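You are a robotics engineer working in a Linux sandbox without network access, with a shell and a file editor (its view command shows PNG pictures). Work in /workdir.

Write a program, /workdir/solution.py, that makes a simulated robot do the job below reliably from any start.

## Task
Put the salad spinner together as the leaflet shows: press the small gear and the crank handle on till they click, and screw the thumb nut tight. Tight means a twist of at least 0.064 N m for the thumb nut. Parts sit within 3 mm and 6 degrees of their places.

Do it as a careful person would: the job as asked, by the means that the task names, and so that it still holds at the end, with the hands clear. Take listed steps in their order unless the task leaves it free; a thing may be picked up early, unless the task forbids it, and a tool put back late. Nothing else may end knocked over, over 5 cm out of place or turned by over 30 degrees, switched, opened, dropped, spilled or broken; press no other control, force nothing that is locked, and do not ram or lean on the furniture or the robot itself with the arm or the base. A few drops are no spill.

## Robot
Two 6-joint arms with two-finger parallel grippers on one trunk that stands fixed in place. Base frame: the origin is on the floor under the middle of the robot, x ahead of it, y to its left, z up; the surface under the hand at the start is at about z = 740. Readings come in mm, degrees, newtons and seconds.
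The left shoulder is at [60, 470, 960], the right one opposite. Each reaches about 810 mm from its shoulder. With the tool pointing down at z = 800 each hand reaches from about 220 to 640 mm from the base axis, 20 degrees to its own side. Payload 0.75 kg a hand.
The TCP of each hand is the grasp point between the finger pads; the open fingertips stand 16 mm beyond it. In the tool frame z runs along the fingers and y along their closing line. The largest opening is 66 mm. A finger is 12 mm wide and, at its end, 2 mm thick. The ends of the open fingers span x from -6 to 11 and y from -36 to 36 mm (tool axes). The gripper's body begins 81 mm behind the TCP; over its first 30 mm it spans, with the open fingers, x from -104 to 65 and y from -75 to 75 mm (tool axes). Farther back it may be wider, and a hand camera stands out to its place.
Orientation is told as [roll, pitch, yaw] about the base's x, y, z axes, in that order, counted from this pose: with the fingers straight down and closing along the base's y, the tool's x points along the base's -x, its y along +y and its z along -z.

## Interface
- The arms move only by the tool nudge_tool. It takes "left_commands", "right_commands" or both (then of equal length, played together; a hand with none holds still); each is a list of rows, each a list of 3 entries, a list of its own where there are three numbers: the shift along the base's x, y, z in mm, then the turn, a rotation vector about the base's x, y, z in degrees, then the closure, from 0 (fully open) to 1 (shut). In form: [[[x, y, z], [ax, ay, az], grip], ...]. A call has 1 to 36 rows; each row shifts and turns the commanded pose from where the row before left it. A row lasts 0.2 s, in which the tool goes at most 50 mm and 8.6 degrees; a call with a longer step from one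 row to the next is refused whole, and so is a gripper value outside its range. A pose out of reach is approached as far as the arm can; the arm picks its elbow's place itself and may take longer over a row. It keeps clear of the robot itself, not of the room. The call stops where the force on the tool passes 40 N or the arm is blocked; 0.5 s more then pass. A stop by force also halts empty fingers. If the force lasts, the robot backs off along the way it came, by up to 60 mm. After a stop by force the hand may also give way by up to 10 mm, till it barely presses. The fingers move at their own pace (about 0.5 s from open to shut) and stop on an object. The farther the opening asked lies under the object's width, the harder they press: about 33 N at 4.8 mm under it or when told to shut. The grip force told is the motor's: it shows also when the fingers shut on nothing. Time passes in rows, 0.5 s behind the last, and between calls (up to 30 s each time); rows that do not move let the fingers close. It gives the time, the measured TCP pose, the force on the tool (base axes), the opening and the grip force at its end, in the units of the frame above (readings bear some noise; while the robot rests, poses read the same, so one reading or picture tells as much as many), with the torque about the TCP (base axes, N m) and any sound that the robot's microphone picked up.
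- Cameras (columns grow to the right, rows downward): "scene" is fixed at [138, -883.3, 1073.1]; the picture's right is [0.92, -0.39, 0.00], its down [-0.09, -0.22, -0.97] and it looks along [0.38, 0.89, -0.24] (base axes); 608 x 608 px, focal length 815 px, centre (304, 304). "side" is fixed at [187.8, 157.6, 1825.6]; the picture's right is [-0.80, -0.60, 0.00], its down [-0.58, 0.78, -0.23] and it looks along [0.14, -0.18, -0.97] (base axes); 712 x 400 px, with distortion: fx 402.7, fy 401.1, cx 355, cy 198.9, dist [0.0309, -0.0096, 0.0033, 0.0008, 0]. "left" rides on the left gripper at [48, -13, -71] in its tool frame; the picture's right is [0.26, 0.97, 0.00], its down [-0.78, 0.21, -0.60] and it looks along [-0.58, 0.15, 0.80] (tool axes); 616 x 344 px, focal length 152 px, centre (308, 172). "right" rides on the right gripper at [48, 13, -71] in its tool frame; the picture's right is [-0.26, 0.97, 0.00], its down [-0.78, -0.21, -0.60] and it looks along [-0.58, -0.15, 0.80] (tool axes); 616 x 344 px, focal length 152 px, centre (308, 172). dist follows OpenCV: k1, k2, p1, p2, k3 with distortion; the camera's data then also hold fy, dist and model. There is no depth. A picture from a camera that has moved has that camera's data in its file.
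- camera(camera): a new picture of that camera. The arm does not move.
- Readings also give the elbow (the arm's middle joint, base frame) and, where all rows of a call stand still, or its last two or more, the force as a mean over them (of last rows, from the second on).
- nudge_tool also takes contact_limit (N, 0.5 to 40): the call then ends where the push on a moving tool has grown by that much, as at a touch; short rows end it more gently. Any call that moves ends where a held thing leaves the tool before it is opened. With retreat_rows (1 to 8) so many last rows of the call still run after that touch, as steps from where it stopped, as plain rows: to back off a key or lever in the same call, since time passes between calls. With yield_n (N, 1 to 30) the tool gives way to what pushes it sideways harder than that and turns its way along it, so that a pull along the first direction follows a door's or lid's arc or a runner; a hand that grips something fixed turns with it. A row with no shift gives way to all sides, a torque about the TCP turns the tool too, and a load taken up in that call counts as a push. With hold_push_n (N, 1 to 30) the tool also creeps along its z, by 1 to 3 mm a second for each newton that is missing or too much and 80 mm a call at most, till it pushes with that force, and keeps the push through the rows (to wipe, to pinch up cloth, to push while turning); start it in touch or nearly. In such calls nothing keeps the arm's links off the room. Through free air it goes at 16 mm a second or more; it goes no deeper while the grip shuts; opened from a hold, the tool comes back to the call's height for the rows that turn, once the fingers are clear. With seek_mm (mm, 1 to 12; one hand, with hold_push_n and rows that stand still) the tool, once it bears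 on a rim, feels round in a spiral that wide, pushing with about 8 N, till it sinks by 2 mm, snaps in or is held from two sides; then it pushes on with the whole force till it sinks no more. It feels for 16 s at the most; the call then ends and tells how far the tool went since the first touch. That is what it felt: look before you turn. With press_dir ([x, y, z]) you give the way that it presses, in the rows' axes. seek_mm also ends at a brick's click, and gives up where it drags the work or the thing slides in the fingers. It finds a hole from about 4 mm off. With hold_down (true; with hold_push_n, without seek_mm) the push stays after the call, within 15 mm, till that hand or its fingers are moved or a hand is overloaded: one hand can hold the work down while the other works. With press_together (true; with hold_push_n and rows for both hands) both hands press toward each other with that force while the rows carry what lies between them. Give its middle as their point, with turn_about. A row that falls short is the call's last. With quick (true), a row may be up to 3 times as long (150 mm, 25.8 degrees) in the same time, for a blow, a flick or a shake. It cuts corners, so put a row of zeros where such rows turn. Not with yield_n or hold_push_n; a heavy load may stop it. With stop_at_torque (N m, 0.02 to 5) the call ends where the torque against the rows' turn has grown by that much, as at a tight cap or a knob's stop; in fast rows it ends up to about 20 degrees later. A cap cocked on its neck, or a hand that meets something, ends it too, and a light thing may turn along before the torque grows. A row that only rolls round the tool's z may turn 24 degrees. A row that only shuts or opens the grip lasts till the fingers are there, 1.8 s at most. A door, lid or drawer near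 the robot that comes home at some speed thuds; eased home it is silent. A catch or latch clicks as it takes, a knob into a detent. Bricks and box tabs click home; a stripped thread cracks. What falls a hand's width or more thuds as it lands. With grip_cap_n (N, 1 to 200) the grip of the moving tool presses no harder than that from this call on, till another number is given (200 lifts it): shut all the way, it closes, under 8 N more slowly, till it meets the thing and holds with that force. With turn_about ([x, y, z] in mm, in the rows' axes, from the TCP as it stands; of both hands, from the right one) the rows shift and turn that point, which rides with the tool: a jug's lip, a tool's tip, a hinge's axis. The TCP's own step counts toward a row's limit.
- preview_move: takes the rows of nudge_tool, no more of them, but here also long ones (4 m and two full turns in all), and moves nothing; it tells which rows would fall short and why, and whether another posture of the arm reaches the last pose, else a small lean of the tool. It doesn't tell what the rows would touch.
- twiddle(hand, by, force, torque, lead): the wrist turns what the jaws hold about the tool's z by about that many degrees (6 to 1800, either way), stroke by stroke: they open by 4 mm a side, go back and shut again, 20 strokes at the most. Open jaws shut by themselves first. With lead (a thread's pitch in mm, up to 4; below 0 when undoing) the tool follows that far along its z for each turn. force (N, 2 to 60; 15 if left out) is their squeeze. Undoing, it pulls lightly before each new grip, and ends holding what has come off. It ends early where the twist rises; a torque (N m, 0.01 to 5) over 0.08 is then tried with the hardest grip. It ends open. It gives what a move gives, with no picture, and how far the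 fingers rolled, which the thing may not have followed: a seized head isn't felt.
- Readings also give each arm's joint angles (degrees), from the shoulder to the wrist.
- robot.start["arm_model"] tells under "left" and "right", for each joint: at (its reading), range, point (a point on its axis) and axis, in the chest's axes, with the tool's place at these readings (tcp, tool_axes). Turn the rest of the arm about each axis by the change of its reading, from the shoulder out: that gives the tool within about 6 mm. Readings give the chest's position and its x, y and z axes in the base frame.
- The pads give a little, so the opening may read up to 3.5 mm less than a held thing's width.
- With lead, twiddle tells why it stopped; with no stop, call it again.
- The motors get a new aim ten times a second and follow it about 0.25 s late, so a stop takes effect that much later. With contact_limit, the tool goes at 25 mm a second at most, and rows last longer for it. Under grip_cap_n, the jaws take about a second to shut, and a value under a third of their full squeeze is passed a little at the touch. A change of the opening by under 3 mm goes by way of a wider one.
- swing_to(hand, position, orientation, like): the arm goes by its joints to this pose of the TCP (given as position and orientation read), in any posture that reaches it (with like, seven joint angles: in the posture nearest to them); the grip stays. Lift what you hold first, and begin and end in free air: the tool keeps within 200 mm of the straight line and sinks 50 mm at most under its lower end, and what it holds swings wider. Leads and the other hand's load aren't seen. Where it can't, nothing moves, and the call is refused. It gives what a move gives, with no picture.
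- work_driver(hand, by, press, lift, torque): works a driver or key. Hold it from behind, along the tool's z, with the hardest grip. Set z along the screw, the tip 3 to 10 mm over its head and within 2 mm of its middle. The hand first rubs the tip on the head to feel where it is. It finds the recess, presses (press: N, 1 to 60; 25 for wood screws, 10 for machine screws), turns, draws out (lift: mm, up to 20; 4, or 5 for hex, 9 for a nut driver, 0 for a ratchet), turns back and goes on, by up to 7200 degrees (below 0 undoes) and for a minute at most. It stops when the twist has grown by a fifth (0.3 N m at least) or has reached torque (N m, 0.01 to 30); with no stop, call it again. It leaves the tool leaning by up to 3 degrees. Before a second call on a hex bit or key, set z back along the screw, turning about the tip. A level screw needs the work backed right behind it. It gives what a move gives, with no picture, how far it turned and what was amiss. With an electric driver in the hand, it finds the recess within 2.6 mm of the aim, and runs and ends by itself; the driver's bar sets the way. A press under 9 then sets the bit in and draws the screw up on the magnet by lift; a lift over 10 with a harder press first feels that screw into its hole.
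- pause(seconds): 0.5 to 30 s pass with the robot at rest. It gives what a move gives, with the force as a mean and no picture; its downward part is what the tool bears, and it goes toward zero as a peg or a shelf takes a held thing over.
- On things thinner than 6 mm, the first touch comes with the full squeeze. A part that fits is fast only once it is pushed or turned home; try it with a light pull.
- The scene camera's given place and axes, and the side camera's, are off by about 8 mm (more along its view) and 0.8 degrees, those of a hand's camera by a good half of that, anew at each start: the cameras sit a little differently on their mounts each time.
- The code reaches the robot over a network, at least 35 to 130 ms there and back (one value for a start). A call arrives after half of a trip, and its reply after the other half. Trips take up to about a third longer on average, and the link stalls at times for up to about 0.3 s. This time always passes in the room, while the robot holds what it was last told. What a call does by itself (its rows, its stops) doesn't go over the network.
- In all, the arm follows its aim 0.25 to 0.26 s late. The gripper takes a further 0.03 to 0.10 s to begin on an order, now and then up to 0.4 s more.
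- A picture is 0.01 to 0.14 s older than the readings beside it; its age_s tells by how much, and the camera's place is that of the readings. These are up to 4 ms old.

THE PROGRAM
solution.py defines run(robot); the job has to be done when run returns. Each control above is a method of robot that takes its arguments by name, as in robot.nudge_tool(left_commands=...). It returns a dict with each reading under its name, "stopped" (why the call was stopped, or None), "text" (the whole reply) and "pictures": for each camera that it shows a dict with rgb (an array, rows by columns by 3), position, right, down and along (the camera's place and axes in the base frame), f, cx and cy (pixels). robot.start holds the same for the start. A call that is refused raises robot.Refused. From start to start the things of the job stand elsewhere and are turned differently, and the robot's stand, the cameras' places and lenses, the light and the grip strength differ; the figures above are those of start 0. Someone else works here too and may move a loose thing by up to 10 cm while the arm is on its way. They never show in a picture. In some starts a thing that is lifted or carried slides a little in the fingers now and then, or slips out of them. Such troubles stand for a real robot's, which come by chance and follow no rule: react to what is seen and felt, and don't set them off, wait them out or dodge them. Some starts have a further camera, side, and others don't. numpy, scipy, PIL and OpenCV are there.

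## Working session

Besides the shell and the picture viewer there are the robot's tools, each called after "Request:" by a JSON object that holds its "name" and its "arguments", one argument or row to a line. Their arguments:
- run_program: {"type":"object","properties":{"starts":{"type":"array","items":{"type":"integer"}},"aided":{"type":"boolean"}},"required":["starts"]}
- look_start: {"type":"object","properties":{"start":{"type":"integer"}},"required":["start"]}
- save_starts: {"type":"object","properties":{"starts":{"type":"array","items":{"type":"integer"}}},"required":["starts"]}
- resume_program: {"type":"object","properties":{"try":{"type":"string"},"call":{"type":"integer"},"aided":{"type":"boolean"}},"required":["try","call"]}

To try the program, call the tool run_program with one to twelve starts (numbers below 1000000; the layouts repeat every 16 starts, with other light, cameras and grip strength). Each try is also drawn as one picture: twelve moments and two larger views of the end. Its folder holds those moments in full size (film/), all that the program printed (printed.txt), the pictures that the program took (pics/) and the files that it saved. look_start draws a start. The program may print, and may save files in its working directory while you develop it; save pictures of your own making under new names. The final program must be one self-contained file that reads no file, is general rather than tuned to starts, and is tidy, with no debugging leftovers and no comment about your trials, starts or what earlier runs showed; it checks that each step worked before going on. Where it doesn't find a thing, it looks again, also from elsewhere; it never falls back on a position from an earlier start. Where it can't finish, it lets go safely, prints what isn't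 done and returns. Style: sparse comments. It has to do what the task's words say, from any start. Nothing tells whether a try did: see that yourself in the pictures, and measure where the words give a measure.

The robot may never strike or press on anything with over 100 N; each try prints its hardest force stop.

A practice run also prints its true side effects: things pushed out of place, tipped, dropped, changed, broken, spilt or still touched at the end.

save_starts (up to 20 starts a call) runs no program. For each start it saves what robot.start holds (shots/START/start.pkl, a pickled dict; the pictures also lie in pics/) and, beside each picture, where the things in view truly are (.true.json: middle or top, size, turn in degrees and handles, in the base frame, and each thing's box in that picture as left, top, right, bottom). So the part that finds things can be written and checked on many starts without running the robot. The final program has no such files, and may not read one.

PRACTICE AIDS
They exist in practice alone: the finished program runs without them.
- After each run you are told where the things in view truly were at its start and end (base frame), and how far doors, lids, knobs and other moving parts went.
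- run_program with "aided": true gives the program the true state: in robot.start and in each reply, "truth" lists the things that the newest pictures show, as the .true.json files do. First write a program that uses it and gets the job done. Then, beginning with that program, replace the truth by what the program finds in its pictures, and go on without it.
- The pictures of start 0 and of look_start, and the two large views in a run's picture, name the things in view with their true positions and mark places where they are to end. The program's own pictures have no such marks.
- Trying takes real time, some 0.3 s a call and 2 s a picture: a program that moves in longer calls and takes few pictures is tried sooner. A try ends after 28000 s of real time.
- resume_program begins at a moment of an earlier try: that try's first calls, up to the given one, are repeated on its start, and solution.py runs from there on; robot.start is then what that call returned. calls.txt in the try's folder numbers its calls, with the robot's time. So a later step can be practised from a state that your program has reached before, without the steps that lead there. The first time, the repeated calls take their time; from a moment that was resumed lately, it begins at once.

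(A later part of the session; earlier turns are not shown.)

```bash
cd /workdir && sed -n 305,557p src/50_job.py
```

```text
                    yield tilt + abs(turn) / span * 3 + ways[back], p, R
                    tilt += 7 if name in SMALL else 40
                tilt += 2

    def plan_grasp(self, arm, name, lean, kept=None):
        """The cost and the tool's pose of the best grasp; one close to the orientation kept is preferred."""
        points, best = gripper_points(WIDTHS[name] + 18), (np.inf, None, None)
        obstacles, rims = self.obstacles(name), self.table.rims(self.parts[name].p)
        for cost, p, R in self.grasps(arm, name, lean):
            world, joints = p + points @ R.T, arm.inverse(p, R)
            cost += 2 * np.maximum(12 - clearance(world, obstacles), 0).sum()
            cost += 3 * np.max(6 - clearance(world, rims), initial=0) + 5 * max(abs(joints[5]) - 160, 0)
            cost += 5 * (kept is not None and norm(rotvec(R @ kept.T)) > 25)
            for tried in self.blocked.get(name, ()):
                cost += 30 * (abs(R[:, 1] @ tried[:, 1]) > 0.9) + 80 * (norm(rotvec(R @ tried.T)) < 6)
            if arm.stretch(p + 40 * UP, R) < REACH and abs(joints[3]) < 100 and 12 < joints[4] < 118 and cost < best[0]:
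                best = cost, p, R
        return best

    def pick(self, arm, name, lean):
        for _ in range(6):
            _, p, R = self.plan_grasp(arm, name, lean)
            if p is None:
                raise Failed(f"the {name} is out of the {arm.side} arm's reach")
            old = flat(self.parts[name].p, footing(name, self.parts[name]))
            arm.closure = 0.0
            arm.travel(arm.drawn_in(flat(p, max(p[2] + 42, old[2] + HEIGHTS[name] + 28)), R), R,
                       self.ceiling + 10 if norm(flat(arm.pose[0] - p)) > 25 else 0.0, 40.0)
            pose = detect(arm.look(), name, old[2], old, 120, known=self.parts[name].R)
            if pose is None:
                if norm(flat(self.search(name).p - old)) < 15:
                    self.blocked.setdefault(name, []).append(R)
                self.take(arm.side)
                continue
            if lies(pose) != lies(self.parts[name]):
                self.blocked.setdefault(name, []).append(R)
            self.parts[name] = pose
            error = footing(name, pose) - self.table.height(pose.p)
            if name in SMALL and abs(error) < 5:
                pose.p[2] -= error / 2
            _, q, Q = self.plan_grasp(arm, name, lean, R)
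            if q is None or norm(q - p) > 20 or norm(rotvec(Q @ R.T)) > 25:
                continue
            arm.closure = 1 - (WIDTHS[name] + 18) / OPEN
            arm.move(q + 24 * UP, Q)
            if arm.lower(q, Q) or arm.pose[0][2] < q[2] + (3 if name in ("gear", "nut") else 5):
                arm.grip(0)
                if abs(arm.width - WIDTHS[name] + 3 * (name == "wheel" and lies(pose))) < 2.5:
                    p, R = arm.pose
                    arm.holds, arm.held = name, Pose(R.T @ (pose.p - p) * [1, 0, 1], R.T @ pose.R)
                    self.blocked.pop(name, None)
                    return arm.rise(25, 8.0)
                arm.grip(WIDTHS[name] + 18)
            self.blocked.setdefault(name, []).append(Q)
            arm.rise(45)
        raise Failed(f"the {name} could not be gripped")

    def carry(self, arm, p, Q):
        """Takes the held part over everything to that pose."""
        tool, R = arm.tool_pose(p, Q)
        arm.travel(arm.drawn_in(tool, R), R, tool[2] + max(self.ceiling - p[2], 0), 25.0)

    def level_turn(self, arm, p):
        """The held part's turn with which it lies level at p and the tool looks away from the shoulder."""
        return spin(heading(arm.part_pose().R[:, 0]) + heading(p - arm.shoulder) - tool_yaw(arm.pose[1]))

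    def measure_held(self, arm, view):
        name = arm.holds
        if arm.width < 0.5 * WIDTHS[name]:
            raise Failed(f"the {name} has slipped out of the fingers")
        guess = Pose(view.p + view.R @ arm.held.p, view.R @ arm.held.R)
        start = slide(HELD[name], view, guess, {"wheel": range(-16, 17, 2), "gear": range(-15, 15, 5)}.get(name, (0,)),
                      (-15, -9, 0, 9, 15) if name == "handle" else (0,))
        tip = 5.0 if name == "handle" else 1.5 if name in SMALL else 3.0
        refine = lambda pose: fit(HELD[name], view, pose, (3, 2, 1.5), (3, 1, 3), (1.0, tip),
                                  3.0 if name in ("gear", "wheel") else 0.01, spin(tool_yaw(view.R)))
        pose = refine(start)
        if name == "handle":  # it pivots on its knob; white before the white lid, a slide takes good evidence
            knob = guess.at(0, 22)
            tipped = [(abs(a), refine(Pose(knob + T @ (guess.p - knob), T @ guess.R)))
                      for a in range(-16, 49, 8) for T in [rot(a * view.R[:, 1])]]
            pivoted = max(tipped, key=lambda c: c[1].support - 0.004 * c[0])[1]
            pose = pose if 1.1 - pose.support < 0.6 * (1.1 - pivoted.support) else pivoted
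        pose = pose if pose.support > (0.1 if name == "basket" else 0.33) else guess
        arm.held = Pose(view.R.T @ (pose.p - view.p), view.R.T @ pose.R, pose.support)
        view.hide(placed(name, pose))
        return pose

    def release(self, arm):
        name, pose = arm.holds, arm.part_pose()
        arm.grip(WIDTHS[name] + 14)
        self.parts[name], arm.holds = pose, None
        arm.rise(max(30, pose.p[2] + HEIGHTS[name] + 28 - arm.pose[0][2]))

    def free_place(self, arm, name):
        """An even place in easy reach of that arm, clear of the other parts and of the spinner."""
        table, radius = self.table, FACES[name][0]
        others = [other for other in self.parts if other != name]
        room = np.min([table.distance(self.parts[other].p) - FACES[other][0] for other in others], 0)
        room -= radius + 20 * (name == "wheel")
        apart = np.minimum(*(elbow_room(table.cells - p) for p in (self.spot, self.parts["bowl"].p))) - radius
        reach, lack = table.distance(arm.shoulder), lambda have, want: np.maximum(want - have, 0)
        cost = (table.distance(self.parts[name].p) / 20 + lack(room, 70) + 30 * lack(room, 25) + 12 * lack(apart, 8)
                + lack(table.margin - radius, 35) + 30 * lack(table.margin - radius, 12) + lack(500, reach) / 4)
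        if lies(self.parts[name]):
            cost += lack(room, 160) + 3 * lack(table.margin, 100) + np.abs(reach - 430)
        usable = ((reach > 260) & (reach < 580) & (table.cells[..., 0] > table.front + radius + 10)
                  & (np.abs(table.cells[..., 1]) < 470))
        return table.best(np.where(usable, cost, np.inf), name)

    def choose_arm(self, name, target=None):
        """The arm that can take the part, and bring it to the target, with the least lean."""
        options = []
        for side, arm in self.arms.items():
            lean = 0 if target is None else self.lean_for(arm, target + 35 * UP, REACH - 15)
            cost, _, R = self.plan_grasp(arm, name, lean)
            if R is not None:
                options.append((cost + 12 * (side == "left"), side, lean, tilt_of(R @ DOWN)))
        if not options:
            (self.set_aside if name in SMALL and target is not None else self.search)(name)
            raise Failed(f"the {name} is out of reach")
        _, side, lean, needed = min(options)
        return self.take(side), lean, needed

    def righting_turn(self, arm, p):
        """The turn in which a fallen part is set down: upright, but the wheel on its rim, to tip on its face.

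        If the grip doesn't allow that, it is laid down so that the next grip will.
        """
        out, wheel = heading(p - arm.shoulder), arm.holds == "wheel"
        Q = tool_frame(out - 80 * SIDE[arm.side], 72 if wheel else 48) @ arm.held.R
        if on_its_head(arm.holds, self.parts[arm.holds]):
            return Q
        if tilt_of(Q) > (70 if wheel else 15):
            return spin(out - 90 + 60 * SIDE[arm.side]) @ FALLEN[arm.holds]
        return Q if wheel else swing(Q[:, 2], UP) @ Q

    def put_aside(self, arm):
        """Sets a large part back, and a small one on a free place."""
        name, self.link.snapped = arm.holds, False
        fallen = lies(self.parts[name])
        for _ in range(3):
            p = self.free_place(arm, name) if name in SMALL else self.parts[name].p
            Q = self.level_turn(arm, p) if name in SMALL else spin(heading(self.parts[name].R[:, 0]))
            if fallen:
                Q = self.righting_turn(arm, p)
                p = p - lowest(name, Q) * UP
            elif name in SMALL and not 25 < arm.inverse(*arm.tool_pose(p, Q))[4] < 110:
                Q = spin(-55 * SIDE[arm.side]) @ Q
            self.carry(arm, p + 70 * UP, Q)
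            view = arm.look()
            self.measure_held(arm, view)
            if not self.review(view, p):
                break
        arm.lower(*arm.tool_pose(p + 2 * UP, Q))
        arm.push(*arm.tool_pose(p - 4 * UP, Q), 0.0, 3.0)
        self.release(arm)
        if fallen:
            self.search(name)

    def set_aside(self, name):
        arm = self.choose_arm(name)[0]
        self.pick(arm, name, 0)
        self.put_aside(arm)

    # ------------------------------------------------------------ making room

    def choose_spot(self):
        """Where on the bare table both arms can work on the spinner, and one can stand upright over its stud."""
        table, bowl = self.table, self.parts["bowl"].p
        cost = sum((np.maximum(table.distance(shoulder(side)) - 560, 0) / scale) ** 2
                   for side, scale in (("left", 40), ("right", 50)))
        inward = flat(shoulder("right")) - table.cells
        studs = table.cells + STUD * inward / np.linalg.norm(inward, axis=2, keepdims=True)
        reach = np.min([np.linalg.norm(studs - flat(shoulder(side)), axis=2) for side in SIDE], 0)
        cost += (np.maximum(reach - UPRIGHT_REACH + 25, 0) / 15) ** 2
        cost += sum(0.5 * (elbow_room(self.parts[name].p - table.cells) < 5) for name in SMALL)
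        cost += (np.maximum(100 - table.margin, 0) / 18) ** 2 + table.distance(bowl) / 800 + 0.3
        usable = (table.tray == 0) & (table.margin > 82) & (table.cells[..., 0] > max(table.edge + 80, 350))
        for name in ("basket", "disc", "lid"):
            usable &= table.distance(self.parts[name].p) > FACES[name][0] + 105
        cost[table.cell(bowl)] -= 0.3
        usable[table.cell(bowl)] = True
        return table.best(np.where(usable, cost, np.inf), "bowl")

    def move_bowl(self, arm):
        bowl = self.parts["bowl"].p
        out = unit(flat(arm.shoulder - bowl))
        R = rot(np.cross(UP, out) * 11) @ spin(heading(out * SIDE[arm.side]) - 90) @ DOWN
        p = flat(bowl + out * 85.5 - R[:, 0] * 2.5, TABLE + 80)
        arm.closure = 0.45
        arm.travel(p - 45 * R[:, 2], R, 0.0)
        pose = detect(arm.look(), "bowl", TABLE, bowl, 130)
        if pose and norm(flat(pose.p - bowl)) > 12:
            return
        arm.move(p - 15 * R[:, 2], R, 10.0)
        if arm.lower(p, R):
            arm.grip(0)
            if 1.2 < arm.width < 7:
                p, R = arm.pose
                there = p + flat(self.spot - bowl)
                lift = 24 + max((HEIGHTS[name] for name in SMALL for t in np.linspace(0, 1, 9)
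                                 if norm(flat(bowl + t * (self.spot - bowl) - self.parts[name].p)) < 105), default=0)
                arm.rise(lift, 8.0)
                arm.travel(there + lift * UP, R, 0.0, 12.0)
                arm.lower(there - 3 * UP, R)
                self.parts["bowl"].p = self.spot.copy()
            arm.grip(30)
        arm.move(arm.pose[0] - 50 * R[:, 2], R, 15.0)

    def make_room(self):
        """Sets the bowl where both arms reach it, with no small part close by."""
        self.inspect(self.nearest(self.parts["bowl"].p), "bowl")
        self.spot = self.choose_spot()
        for _ in range(5):
            for name in SMALL:
                if elbow_room(self.parts[name].p - self.spot) < 0:
                    self.set_aside(name)
            if norm(flat(self.parts["bowl"].p - self.spot)) < 16:
                return
            arm = self.nearest(self.parts["bowl"].p)
            if self.review(self.inspect(arm, "bowl"), self.spot):
                self.spot = self.choose_spot()
            else:
                self.move_bowl(arm)
                self.inspect(arm, "bowl")
        raise Failed("the bowl could not be set in reach")

    # ------------------------------------------------------------ putting parts on

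    def entry(self, name):
        seat = SEATS[name]
        return self.parts[seat.parent].at(seat.x + self.beyond_pin[0] * (name == "handle"), seat.entry)

    def lid_turn(self, arm, p):
        """The lid's turn, within that arm's reach, with which its stud points at the right shoulder."""
        easy = self.level_turn(arm, p)
        error = stud_error(p, easy)
        for angle in np.linspace(error - np.clip(error, -25, 25), 0, 12):
            tool = arm.tool_pose(p + 35 * UP, spin(angle) @ easy)
            if arm.stretch(*tool) < REACH - 5 and abs(arm.inverse(*tool)[5]) < 160:
                break
        return spin(angle) @ easy

    def meshing_turn(self, stud):
        """The wheel's turn that puts its teeth between the gear's, with the crank pointing outward."""
        gear = self.parts["gear"]
        outward = heading(stud - gear.p)
        return spin(outward + wrap(6 - 0.4 * wrap(heading(gear.R[:, 0]) - outward, 30), 12))

    def bowl_change(self, before):
        """How much of the bowl's foot differs from an earlier picture of the idle hand."""
        now, bowl = before.arm.look(), self.parts["bowl"].p
```

```bash
cd /workdir && cat src/40_arm.py; cat x9.py; cat build.py
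```

```text
# ---------------------------------------------------------------- the arms

STIFFNESS = 4.0  # N m per degree, shoulder and elbow
REACH = 585.0  # shoulder to wrist, with the elbow still a little bent
UPRIGHT_REACH = 555.0  # level distance from the shoulder up to which an upright tool holds still while it rolls
OPEN = 66.0


class Link:
    """The robot, its latest readings and what its microphone has picked up."""

    def __init__(self, robot):
        self.robot, self.reading, self.snapped = robot, robot.start, False

    def call(self, name, **arguments):
        try:
            reply = getattr(self.robot, name)(**arguments)
        except self.robot.Refused as refusal:
            raise Failed(f"{name} was refused: {refusal}")
        if "clock" in reply:
            self.reading = reply
        self.snapped |= "snap" in str(reply.get("heard"))
        return reply


class Arm:
    """Poses are true ones: the joints' readings plus the offsets that the pictures have shown."""

    def __init__(self, link, side):
        self.link, self.side, self.shoulder = link, side, shoulder(side)
        self.offset, self.lead, self.bias = np.zeros(6), np.zeros(6), np.zeros(3)
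        self.lens, self.gain = mount(side), np.ones(3)
        self.closure, self.holds, self.held, self.command = 0.0, None, None, DOWN

    def read(self, name):
        return np.asarray(self.link.reading[f"{self.side}_{name}"], float)

    @property
    def joints(self):
        R = Rotation.from_euler("xyz", self.read("orientation"), degrees=True).as_matrix() @ DOWN
        return inverse(self.side, self.read("position"), R)

    @property
    def pose(self):
        return self.forward(self.joints)

    @property
    def width(self):
        return float(self.read("gripper_width"))

    @property
    def twist(self):
        return -SIDE[self.side] * self.joints[5]

    def forward(self, q):
        return forward(self.side, q + self.offset)

    def inverse(self, p, R):
        return inverse(self.side, p, R) - self.offset

    def stretch(self, p, R):
        return norm(p - 200 * R[:, 2] - self.shoulder)

    def drawn_in(self, p, R):
        """The nearest place at that height which is in reach."""
        wrist = p - 200 * R[:, 2] - self.shoulder
        return p - unit(flat(wrist)) * max(0.0, norm(wrist[:2]) - np.sqrt(REACH ** 2 - wrist[2] ** 2))

    def look(self):
        return View(self, self.link.call("camera", camera=self.side)["pictures"][self.side], self.width)

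    def play_rows(self, rows, **limits):
        """Plays rows of (shift, turn) and keeps track of the commanded orientation."""
        for i in range(0, len(rows), 36):
            batch = [[list(map(float, shift)), list(map(float, turn)), self.closure] for shift, turn in rows[i:i + 36]]
            stopped = self.link.call("nudge_tool", **{f"{self.side}_commands": batch}, **limits)["stopped"]
            if stopped:
                self.lead, self.command = np.zeros(6), forward(self.side, self.joints)[1]
                return stopped
            for _, turn, _ in batch:
                self.command = rot(turn) @ self.command
        return None

    def roll(self, angle, step=23.0, **limits):
        """Turns the last joint alone."""
        count = int(abs(angle) / step) + 1
        return self.play_rows([(np.zeros(3), self.command[:, 2] * angle / count)] * count, **limits)

    def send(self, path):
        """Commands these joint angles, one row each."""
        poses = [forward(self.side, q) for q in [self.joints + self.lead, *path]]
        rows = []
        for (p0, R0), (p1, R1) in zip(poses, poses[1:]):
            shift, turn = p1 - p0, rotvec(R1 @ R0.T)
            parts = int(max(norm(shift) / 48, norm(turn) / 8.4)) + 1
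            rows += [(shift / parts, turn / parts)] * parts
        stopped = self.play_rows(rows)
        if not stopped:
            self.lead = path[-1] - self.joints
        return stopped

    def play(self):
        """How many degrees friction holds each joint behind its command."""
        p, R = self.pose
        return np.array([0.15, 0.13 + 0.0016 * norm(flat(p - 200 * R[:, 2] - self.shoulder)), 0.38, 0.1, 0.17, 0.1])

    def move(self, p, R, step=30.0):
        """A straight move, with each joint's command leading it by its play."""
        p0, start, play = self.pose[0], self.joints, self.play()
        change = self.inverse(p, R) - start
        count = int(max(norm(p - p0) / step, np.abs(change).max() / 6.5)) + 1
        last, lead, way, path = start, np.clip(self.lead, -play, play), np.zeros(6), []
        for t in np.arange(1, count + 1) / count:
            q = self.inverse(p0 + (p - p0) * t, self.forward(start + change * t)[1])
            way = np.where(np.abs(q - last) > 0.04 / count, np.sign(q - last), way)
            lead = np.where(way != 0, way * play, lead * 0.8)
            path.append(q + lead)
            last = q
        stopped = self.send(path)
        if not stopped:
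            play = self.play()
            moved = ((self.joints - start) * way > 0.1) | (np.abs(change) > 2)
            self.lead = np.where(moved, way * play, np.clip(self.lead, -play, play))
        return stopped

    def turn_joints(self, change):
        """Turns single joints; the others keep their commands."""
        play, start, way = self.play(), self.joints, np.sign(change)
        stopped = self.send([start + change + np.where(way == 0, np.clip(self.lead, -play, play), way * play)])
        self.lead = np.where((self.joints - start) * way > 0.1, way * play, np.clip(self.lead, -play, play))
        return stopped

    def lever(self, point):
        """How far a point of the tool moves for each degree of each joint."""
        q = self.joints
        places = [p + R @ point for p, R in map(self.forward, [q, *(q + 0.01 * np.eye(6))])]
        return 100 * (np.array(places[1:]) - places[0])

    def lower(self, p, R):
        """Comes down on the pose in shrinking steps, so that the big joints don't reverse. False if it is blocked."""
        short = False
        for _ in range(6):
            z = self.pose[0][2]
            gap = z - p[2]
            if gap < 1.5 and norm(flat(self.pose[0] - p)) < 2.5:
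                break
            step = 0.6 * gap if gap > 7 else gap
            if self.move(flat(p, z - step), R, 12.0):
                return False
            again, short = short, z - self.pose[0][2] < 0.7 * step - 3
            if short and again or self.read("ft_force")[2] > (7 if short else 12):
                return False
        return True

    def rise(self, height, step=10.0):
        p, R = self.pose
        self.travel(self.drawn_in(p + height * UP, R), R, 0.0, step)

    def swing_to(self, p, R):
        """Goes by the joints. This call sets the command itself, so that it is known exactly afterwards."""
        q = self.inverse(p, R)
        p, R = forward(self.side, q)
        angles = Rotation.from_matrix(R @ DOWN).as_euler("xyz", degrees=True)
        stopped = self.link.call("swing_to", hand=self.side, position=p.tolist(), orientation=angles.tolist(),
                                 like=np.insert(q, 2, 0).tolist())["stopped"]
        self.lead, self.command = np.zeros(6), forward(self.side, self.joints)[1] if stopped else R
        return stopped

    def aim(self, point, target, tolerance):
        """Swings the wrist until the shoulder alone would bring that point of the tool down on the target."""
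        for _ in range(int(4 / tolerance)):
            p, R = self.pose
            lever, miss = self.lever(point), target - p - R @ point
            miss -= lever[1] * miss[2] / lever[1, 2]
            change = np.linalg.solve(lever[3:5, :2].T, miss[:2])
            change *= np.abs(change) * np.linalg.norm(lever[3:5, :2], axis=1) > tolerance
            if not change.any():
                break
            self.turn_joints(np.r_[0, 0, 0, np.clip(change, -1, 1), 0])

    def dip(self, depth):
        return self.turn_joints(np.eye(6)[1] * depth / -self.lever(np.zeros(3))[1, 2])

    def travel(self, p, R, height, step=35.0):
        """Up to that height, across, and down to the pose."""
        p0, R0 = self.pose
        legs = [(flat(p0, height), R0)] if p0[2] < height - 8 else []
        legs += [(flat(p, height), R)] if p[2] < height - 8 else []
        for q, Q in [(self.drawn_in(*leg), leg[1]) for leg in legs] + [(p, R)]:
            flipped = self.read("joint angles")[5] < 0
            stopped = self.swing_to(q, Q) if flipped else self.move(q, Q, step)
            if stopped:
                raise Failed(stopped)

    def grip(self, width, **limits):
        self.closure = float(np.clip(1 - width / OPEN, 0, 1))
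        self.play_rows([(np.zeros(3), np.zeros(3))] * 2, **limits)

    def push(self, p, R, force, step=4.0):
        """Goes down to the pose; where it is blocked it presses with up to that force. Gives the height left.

        The shoulder and elbow lead by what an upright force bends them, so nothing is dragged sideways.
        """
        load, play = 0.0, self.play()
        for _ in range(40):
            z, q = self.pose[0][2], self.joints
            if z < p[2] + 0.7:
                break
            change = self.inverse(flat(p, max(z - step, p[2])), R) - q
            bend = -np.degrees(self.lever(np.zeros(3))[:, 2]) * [0, 1, 1, 0, 0, 0] * load / 1000 / STIFFNESS
            lead = np.where(np.abs(change) > 0.15, np.sign(change) * play, np.clip(self.lead, -play, play))
            if self.send([q + change + np.r_[lead[0], play[1], lead[2:]] + bend]):
                break
            sunk = z - self.pose[0][2]
            if self.link.snapped:
                force = 0.0
            if sunk < 0.8:
                if load >= force:
                    break
                load = min(load + 4.0, force)
            elif sunk > 0.7 * step:
                load = max(load - 8.0, 0.0)
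        left = self.pose[0][2] - p[2]
        self.send([self.joints])
        return left

    def part_pose(self):
        p, R = self.pose
        return Pose(p + R @ self.held.p, R @ self.held.R)

    def tool_pose(self, p, R):
        """The tool's pose that brings the held part to this pose."""
        tool = R @ self.held.R.T
        return p - tool @ self.held.p, tool


class Calibration:
    """Finds the joints' offsets from round parts that lie level, at a known height, and are seen more than once."""

    def __init__(self, arms):
        self.arms, self.sightings = list(arms), []

    def add(self, view, name, pose, height, group):
        pose = fit(SHAPES[name], view, pose, (3, 2, 1.5), (50, 50, 50), 20.0)
        if pose.support < 0.8 or pose.count < 60:
            return
        spread = np.linalg.inv(pose.info)[:5, :5] * 0.7 + np.diag([0.5, 0.5, 0.7, 0.2, 0.2]) ** 2
        self.sightings.append((view.arm, inverse(view.arm.side, *view.read), view.R.T @ (pose.p - view.p),
                               view.R.T @ pose.R[:, 2], np.linalg.cholesky(np.linalg.inv(spread)).T, height, group))

    def update(self):
        groups = list({s[-1]: 0 for s in self.sightings})

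        def seen(x):
            for arm, q, p, axis, weight, height, group in self.sightings:
                tool_p, tool_R = forward(arm.side, q + x[:12].reshape(2, 6)[self.arms.index(arm)])
                yield tool_p + tool_R @ p, np.degrees(tool_R @ axis), weight, height, groups.index(group)

        def misses(x):
            return np.concatenate([weight @ np.r_[p - flat(x[12 + 2 * i:], height), -axis[1], axis[0]]
                                   for p, axis, weight, height, i in seen(x)])

        if not groups:
            return
        x = np.concatenate([arm.offset for arm in self.arms])
        x = np.concatenate([x] + [np.median([s[0][:2] for s in seen(x) if s[-1] == i], 0) for i in range(len(groups))])
        usual = np.tile([0.9, 1.0, 1.5, 2.2, 2.2, 2.5], 2)
        for scale in (8.0, 2.0):
            x, _ = solve(misses, x, scale, lambda v: v[:12] / usual, steps=3)
        for arm, offset in zip(self.arms, x[:12].reshape(2, 6)):
            arm.offset = offset
def run(robot):
    for t in robot.start.get('truth', []): TRUTH[t['name'].split()[-1]] = t
    j=Job(robot)
    if STATE: restore(j,STATE)
    try: go(j)
    except Exception: print(traceback.format_exc()); _print('CRASH')
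    dump()
def go(j): whole(j)
import sys,glob,pickle,base64
# usage: build.py [exp.py [run tag]]   (no args: final program)
src=''.join(open(f).read() for f in sorted(glob.glob('/workdir/src/*.py')))
if len(sys.argv)>1:
    src+=open('/workdir/hook.py').read()
    blob=None
    if len(sys.argv)>2:
        d=pickle.load(open(glob.glob(f'/workdir/runs/{sys.argv[2]}*/log.pkl')[0],'rb')); b=d['states'][sys.argv[3]]; print('resume at call',pickle.loads(b)['call']); blob=base64.b64encode(b).decode()
    src+=f'\nSTATE={blob!r}\n'+open(sys.argv[1]).read()
open('/workdir/solution.py','w').write(src); compile(src,'s','exec')
```

View /workdir/runs/078_start247/film.png

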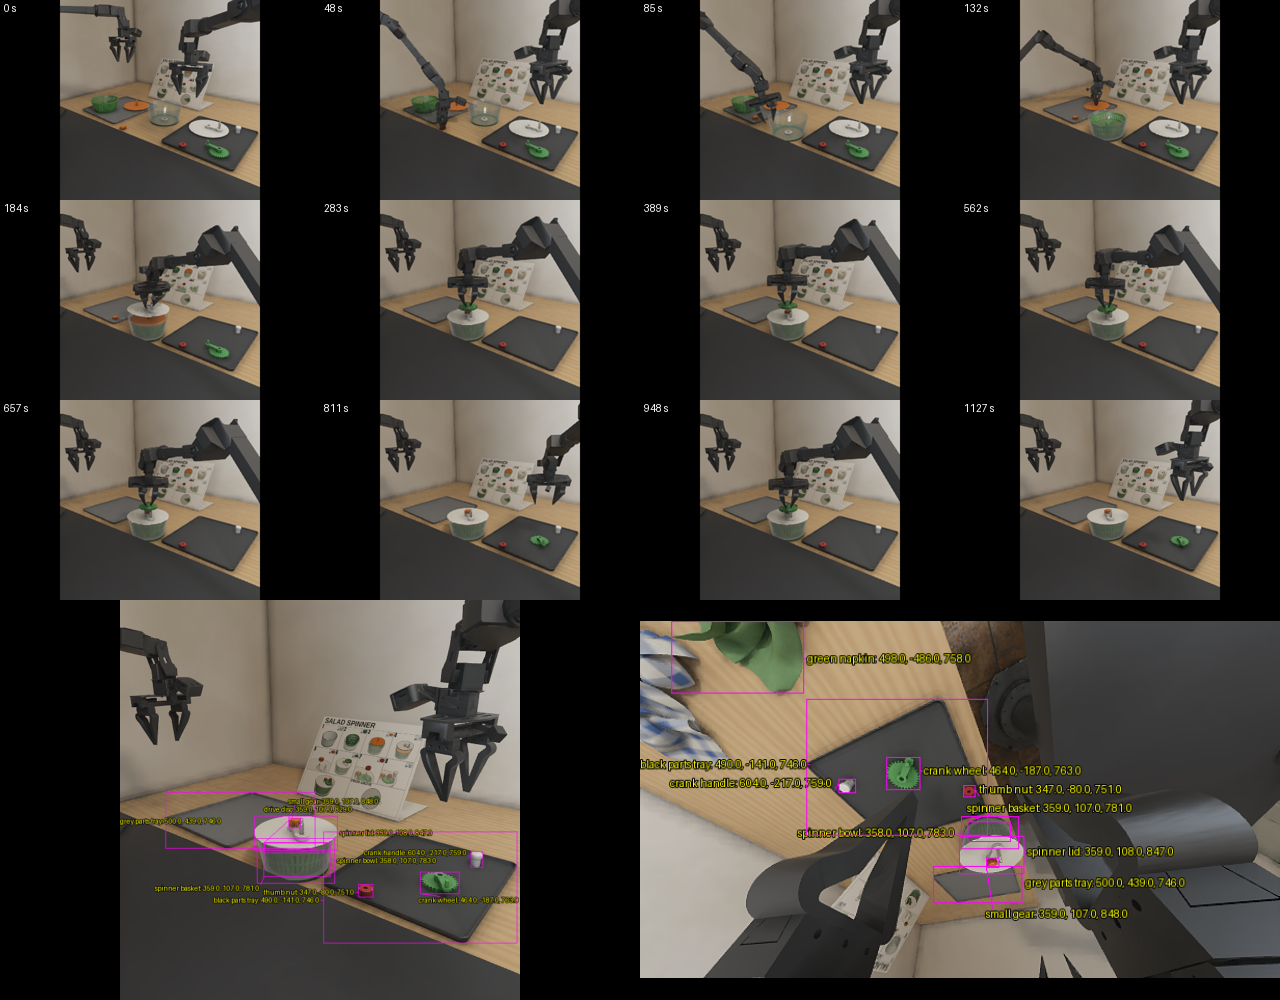

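```bash
cd /workdir && cat hook.py && cat lg.py && python3 build.py x9.py
```

```text
# ================================================================ dev hooks
import pickle, base64, traceback, time
np.set_printoptions(precision=2, suppress=True, linewidth=220)
TRACE = []
_print = print
def print(*a): TRACE.append(' '.join(map(str, a)))
LOG, FITS, STATES, TRUTH, BASE = [], [], {}, {}, [0]
_call, _look, _fit = Link.call, Arm.look, fit
KNOWN = ('left_', 'right_', 'chest', 'clock', 'taken', 'stops so far', 'left joints', 'right joints')
def call(self, name, **k):
    r = _call(self, name, **k)
    LOG.append((name, k, {a: b for a, b in r.items() if a != 'pictures'}))
    for t in r.get('truth', []): TRUTH[t['name'].split()[-1]] = t
    for l in r['text'].splitlines():
        if not l.startswith(KNOWN): print(f'   [{len(LOG)}] {l[:170]}')
    return r
Link.call = call
_vinit = View.__init__
VIEWS = []
def vinit(self, arm, picture, width):
    _vinit(self, arm, picture, width); self.index = len(VIEWS); self.call = len(LOG)
    VIEWS.append(dict(side=arm.side, call=len(LOG), width=width, picture={**{a: b for a, b in picture.items() if a != 'rgb'}, 'png': cv2.imencode('.png', np.ascontiguousarray(picture['rgb']))[1]}, truth=dict(TRUTH)))
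View.__init__ = vinit
def fit(shape, views, guess, *a, **k):
    r = _fit(shape, views, guess, *a, **k); v = views
    name = next((n for D in (SHAPES, HELD) for n, s in D.items() if s is shape), "stud" if shape is STUD_TIP else "head" if shape is HANDLE_FROM_BELOW else "below" if shape is WHEEL_FROM_BELOW else "?")
    FITS.append(dict(view=v.index, name=name, guess=(guess.p, guess.R), args=(a, k), result=(r.p, r.R, r.support, r.count), hidden=v.hidden,
                     arm=(v.arm.offset.copy(), v.arm.lens, v.arm.gain, v.arm.bias), by=traceback.extract_stack()[-2].name, by2=traceback.extract_stack()[-3].name))
    return r
def freeze(o):
    if isinstance(o, Pose): return ('Pose', dict(o.__dict__))
    if isinstance(o, Table): return ('Table', {a: b for a, b in o.__dict__.items() if a not in ('cells', 'margin')} | {'tray': cv2.imencode('.png', o.tray)[1]})
    if isinstance(o, dict): return {a: freeze(b) for a, b in o.items()}
    return o
def thaw(o):
    if isinstance(o, tuple) and len(o) == 2 and isinstance(o[0], str) and o[0] == 'Pose':
        p = Pose([0, 0, 0]); p.__dict__.update(o[1]); return p
    if isinstance(o, tuple) and len(o) == 2 and isinstance(o[0], str) and o[0] == 'Table':
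        t = Table.__new__(Table); t.__dict__.update(o[1]); t.tray = cv2.imdecode(t.tray, 0)
        t.cells = np.dstack([*(np.indices(t.SIZE) * t.STEP + t.CORNER[:, None, None]), np.zeros(t.SIZE)])
        t.margin = sum(cv2.distanceTransform(m, cv2.DIST_L2, 5) for m in (t.tray, 1 - t.tray)) * t.STEP
        return t
    if isinstance(o, dict): return {a: thaw(b) for a, b in o.items()}
    return o
def mark(job, tag):
    STATES[tag] = pickle.dumps(dict(call=len(LOG)+BASE[0], job={a: freeze(b) for a, b in job.__dict__.items() if a not in ('link', 'arms', 'calibration', 'views')},
        arms={s: {a: freeze(b) for a, b in m.__dict__.items() if a != 'link'} for s, m in job.arms.items()},
        sight=[(s[0].side,) + tuple(s[1:]) for s in job.calibration.sightings]))
    print(f'== {tag} at call {len(LOG)+BASE[0]} clock {job.link.reading["clock"]} pics {len(VIEWS)} cpu {time.process_time():.0f} wall {time.time()-T0:.0f}')
def restore(job, blob):
    d = pickle.loads(base64.b64decode(blob)); job.__dict__.update(thaw(d['job'])); BASE[0] = d['call']
    for s, m in job.arms.items(): m.__dict__.update(thaw(d['arms'][s]))
    job.calibration.sightings = [(job.arms[s[0]],) + tuple(s[1:]) for s in d['sight']]
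def dump():
    open('trace.txt', 'w').write('\n'.join(TRACE) + '\n'); _print([l[:60] for l in TRACE if l.startswith(('Trouble', 'NOT'))])
    pickle.dump(dict(log=LOG, fits=FITS, views=VIEWS, states=STATES), open('log.pkl', 'wb'))
def tr(name):
    t = TRUTH.get(name)
    return f"T({t['centre'][0]:.0f},{t['centre'][1]:.0f} z{t['foot_top_z'][0]:.0f} y{t['yaw']:.0f} t{t['tilt']})" if t and 'tilt' in t else ''
def v3(p): return ','.join(f'{x:.1f}' for x in p)
def ps(p): return f'({v3(p.p)} y{heading(p.R[:, 0]):.0f} t{tilt_of(p.R):.1f}' + (f' s{p.support:.2f}/{p.count})' if p.count else ')') if p else 'None'

def after(cls, name, say):
    inner = getattr(cls, name)
    def outer(self, *a, **k):
        r = inner(self, *a, **k); text = say(self, r, *a, **k)
        if text: print(f' {len(LOG)+BASE[0]} {name}: {text}')
        return r
    setattr(cls, name, outer)
def ori_s(arm): p, R = arm.pose; return f'{arm.side[0]} lean{tilt_of(R @ DOWN):.0f} q6 {arm.twist:.0f} str{arm.stretch(p, R):.0f}'
def part_s(arm): return f'{ps(arm.part_pose())} {tr(arm.holds)} F{arm.read("ft_force")[2]:.0f}' if arm.holds else ''
def survey_s(j, r):
    err = lambda n, p: v3(p.at(9.9 * (n == 'wheel')) - flat(TRUTH[n]['centre'], TRUTH[n]['foot_top_z'][0])) if n in TRUTH else v3(p.p)
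    return ' '.join(f'{n}({err(n, p)})' for n, p in j.parts.items()) + f' front {j.table.front:.0f} ' + '\n    ' + ' '.join(f'{s[0]}[{v3(a.offset)}] lens {v3(a.lens[0] - mount(s)[0])} {v3(rotvec(a.lens[1].T @ mount(s)[1]))}' for s, a in j.arms.items())
after(Job, 'survey', survey_s)
after(Job, 'choose_spot', lambda j, r: v3(r))
after(Job, 'search', lambda j, r, n: f'{n} {ps(r)} {tr(n)}')
after(Job, 'inspect', lambda j, r, arm, n: f'{n} {ps(j.parts[n])} {tr(n)}')
after(Job, 'pick', lambda j, r, arm, n, lean: f'{n} {ps(j.parts[n])} {ori_s(arm)} w{arm.width} held {v3(arm.held.p)} {tr(n)}')
after(Job, 'measure', lambda j, r, arm: f'gap {r:.1f} off {v3((arm.part_pose().p - j.entry(arm.holds))[:2])} held {v3(arm.held.p)} s{arm.held.support:.2f} w{arm.width} {part_s(arm)}' + (f' on {ps(j.parts[SEATS[arm.holds].parent])}' if arm.holds in SMALL else ''))
after(Job, 'lid_under_handle', lambda j, r, arm, lid: f't{tilt_of(r.R):.1f} s{r.support:.2f} {tr("lid")} {tr("wheel")}')
after(Job, 'press_on_pin', lambda j, r, arm, p, Q: f'{r}')
after(Job, 'bowl_change', lambda j, r, b: f'{r:.3f}')
after(Job, 'find_nut', lambda j, r, v: f'{ps(j.parts["nut"])} {tr("nut")}')
after(Job, 'release', lambda j, r, arm: '')
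after(Job, 'free_place', lambda j, r, arm, n: v3(r))
after(Job, 'review', lambda j, r, v, p: 'MOVED ' + ' '.join(f'{n}{v3(q.p)}' for n, q in j.parts.items()) if r else '')
after(Job, 'seated', lambda j, r, arm, n: f'{r} {ps(j.parts[n])} rel {v3(j.parts[n].p - j.parts[SEATS[n].parent].at(SEATS[n].x, SEATS[n].home))} {tr(n)}')
after(Arm, 'push', lambda arm, r, p, R, force, *a: f'{force} {part_s(arm)}')
after(Arm, 'dip', lambda arm, r, d: part_s(arm))
after(Arm, 'lower', lambda arm, r, p, R: '' if r else f'BLOCKED {v3(arm.pose[0] - p)}')
after(Arm, 'roll', lambda arm, r, a, *b, **k: '' if a <= 0 else f'{a:.0f} tcp {v3(arm.pose[0])} q6 {arm.twist:.0f} T{arm.read("torque")[2]} F{arm.read("ft_force")[2]:.0f} w{arm.width} {tr("nut")} {tr("lid")}')
def whole(j, first=0, last=99):
    j.next = getattr(j, 'next', first)
    for i, (words, step) in enumerate(j.steps()):
        if j.next <= i <= last:
            if not j.attempt(step): print('NOT DONE', words); break
            j.next = i + 1; mark(j, str(i))
    j.attempt(j.clear_hands)
TRIES = 3; T0 = time.time()
from dev import *
def ori(o): return Rotation.from_euler('xyz',o,degrees=True).as_matrix()@DOWN
class Run:
    def __init__(s,tag):
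        s.dir=glob.glob(f'/workdir/runs/{tag}*/')[0]; s.d=pickle.load(open(s.dir+'log.pkl','rb')); s.log=s.d['log']; s.fits=s.d['fits']; s.cache={}
    def view(s,i,arm=None,hidden=()):
        r=s.d['views'][i]; a=FakeArm(r['side'])
        if arm is None: arm=next((f['arm'] for f in s.fits[::-1] if f['view']==i),None) or next(f['arm'] for f in s.fits[::-1] if s.d['views'][f['view']]['side']==r['side'])
        a.offset,a.lens,a.gain,a.bias=arm
        pic=dict(r['picture']); pic['rgb']=cv2.imdecode(pic['png'],1); v=View(a,pic,r['width']); v.hide(hidden); v.truth=r['truth']; v.call=r['call']; return v
    def calls(s,a,b,h):
        for i in range(a,min(b,len(s.log))):
            n,k,r=s.log[i]
            if 'clock' not in r: print(i+1,n,k); continue
            rows=k.get(h+'_commands'); d=np.sum([x[0] for x in rows],0) if rows else None; w=np.sum([x[1] for x in rows],0) if rows else None
            print(i+1,n[:5],r['clock'],'n',len(rows or ()),d,w,'->',r[h+'_position'],r[h+'_orientation'],'F',r[h+'_ft_force'],'w',r[h+'_gripper_width'],r['stopped'] or '')
    def show(s,sel,n=5,size=380,name='a'):
        ims=[]
        for f in sel:
            v=s.view(f['view'],f['arm'],f['hidden']); p,R,su,c=f['result']
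            ims.append(draw(v,STUD_TIP if f['name']=='stud' else HANDLE_FROM_BELOW if f['name']=='head' else WHEEL_FROM_BELOW if f['name']=='below' else SHAPES[f['name']],Pose(p,R),size,text=f"v{f['view']} {f['name']} {f['by']} {su:.2f}/{c}"))
        sheet(ims,n,name)
    def pics(s,idx,n=3,k=1,name='a'):
        sheet([cv2.resize(cv2.imdecode(s.d['views'][i]['picture']['png'],1)[...,::-1],None,fx=k,fy=k,interpolation=cv2.INTER_CUBIC) for i in idx],n,name)
```

Request:
{"name": "run_program", "arguments": {
  "starts": [247,199],
  "aided": true
}}

```text
start 247: the program ran to its end; ended at 1152 s after 1213 calls; force stops 0; side effects: none; picture: runs/079_start247/film.png
truly, at the start (base frame, mm): spinner bowl middle [519.0, 132.0, 783.0], turned -84.0 degrees; spinner basket middle [428.0, 493.0, 776.0], turned -93.0 degrees; drive disc middle [574.0, 379.0, 766.0], turned -93.0 degrees; spinner lid middle [553.0, -98.0, 771.0], turned -92.0 degrees; crank wheel middle [390.0, -200.0, 762.0], turned 84.0 degrees; small gear middle [320.0, 231.0, 747.0], turned -152.0 degrees; thumb nut middle [347.0, -80.0, 751.0], turned 165.0 degrees; crank handle middle [604.0, -217.0, 759.0], turned 73.0 degrees; black parts tray middle [490.0, -141.0, 746.0], turned -92.0 degrees; grey parts tray middle [500.0, 439.0, 746.0], turned -93.0 degrees
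truly, at the end (base frame, mm): spinner bowl middle [358.0, 110.0, 783.0], turned -86.0 degrees; spinner basket middle [359.0, 110.0, 781.0], turned -147.0 degrees; drive disc middle [359.0, 111.0, 829.0], turned -93.0 degrees; spinner lid middle [359.0, 111.0, 847.0], turned -125.0 degrees; crank wheel middle [468.0, -227.0, 763.0], turned -94.0 degrees; small gear middle [359.0, 111.0, 848.0], turned -159.0 degrees; thumb nut middle [347.0, -80.0, 751.0], turned 165.0 degrees; crank handle middle [604.0, -217.0, 759.0], turned 73.0 degrees; black parts tray middle [490.0, -140.0, 746.0], turned -92.0 degrees; grey parts tray middle [498.0, 437.0, 746.0], turned -93.0 degrees; green napkin middle [498.0, -486.0, 758.0]
['Trouble: the wheel does not go on.', 'Trouble: the wheel does not go on.', 'Trouble: the wheel does not go on.', 'Trouble: the wheel does not go on.', 'Trouble: the wheel does not go on.', 'Trouble: the wheel does not go on.', 'Trouble: the wheel does not go on.', 'Trouble: the wheel does not go on.', 'NOT DONE put the crank wheel on']

start 199: the program ran to its end; ended at 550 s after 470 calls; force stops 0; side effects: none; picture: runs/079_start199/film.png
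truly, at the start (base frame, mm): spinner bowl middle [519.0, 131.0, 783.0], turned -84.0 degrees; spinner basket middle [428.0, 493.0, 776.0], turned -93.0 degrees; drive disc middle [575.0, 379.0, 766.0], turned -93.0 degrees; spinner lid middle [553.0, -98.0, 771.0], turned -92.0 degrees; crank wheel middle [390.0, -200.0, 762.0], turned 84.0 degrees; small gear middle [320.0, 231.0, 747.0], turned -152.0 degrees; thumb nut middle [346.0, -80.0, 751.0], turned 165.0 degrees; crank handle middle [604.0, -217.0, 759.0], turned 73.0 degrees; black parts tray middle [490.0, -141.0, 746.0], turned -92.0 degrees; grey parts tray middle [500.0, 439.0, 746.0], turned -93.0 degrees
truly, at the end (base frame, mm): spinner bowl middle [357.0, 100.0, 783.0], turned -88.0 degrees; spinner basket middle [357.0, 99.0, 781.0], turned -149.0 degrees; drive disc middle [357.0, 98.0, 829.0], turned -132.0 degrees; spinner lid middle [356.0, 98.0, 847.0], turned -118.0 degrees; crank wheel middle [328.0, 44.0, 859.0], turned -118.0 degrees; small gear middle [357.0, 98.0, 848.0], turned -158.0 degrees; thumb nut middle [333.0, 53.0, 870.0], turned 79.0 degrees; crank handle middle [310.0, 10.0, 878.0], turned 110.0 degrees; grey parts tray middle [500.0, 439.0, 746.0], turned -93.0 degrees; black parts tray middle [490.0, -141.0, 746.0], turned -92.0 degrees; green napkin middle [497.0, -486.0, 758.0]
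[]
```

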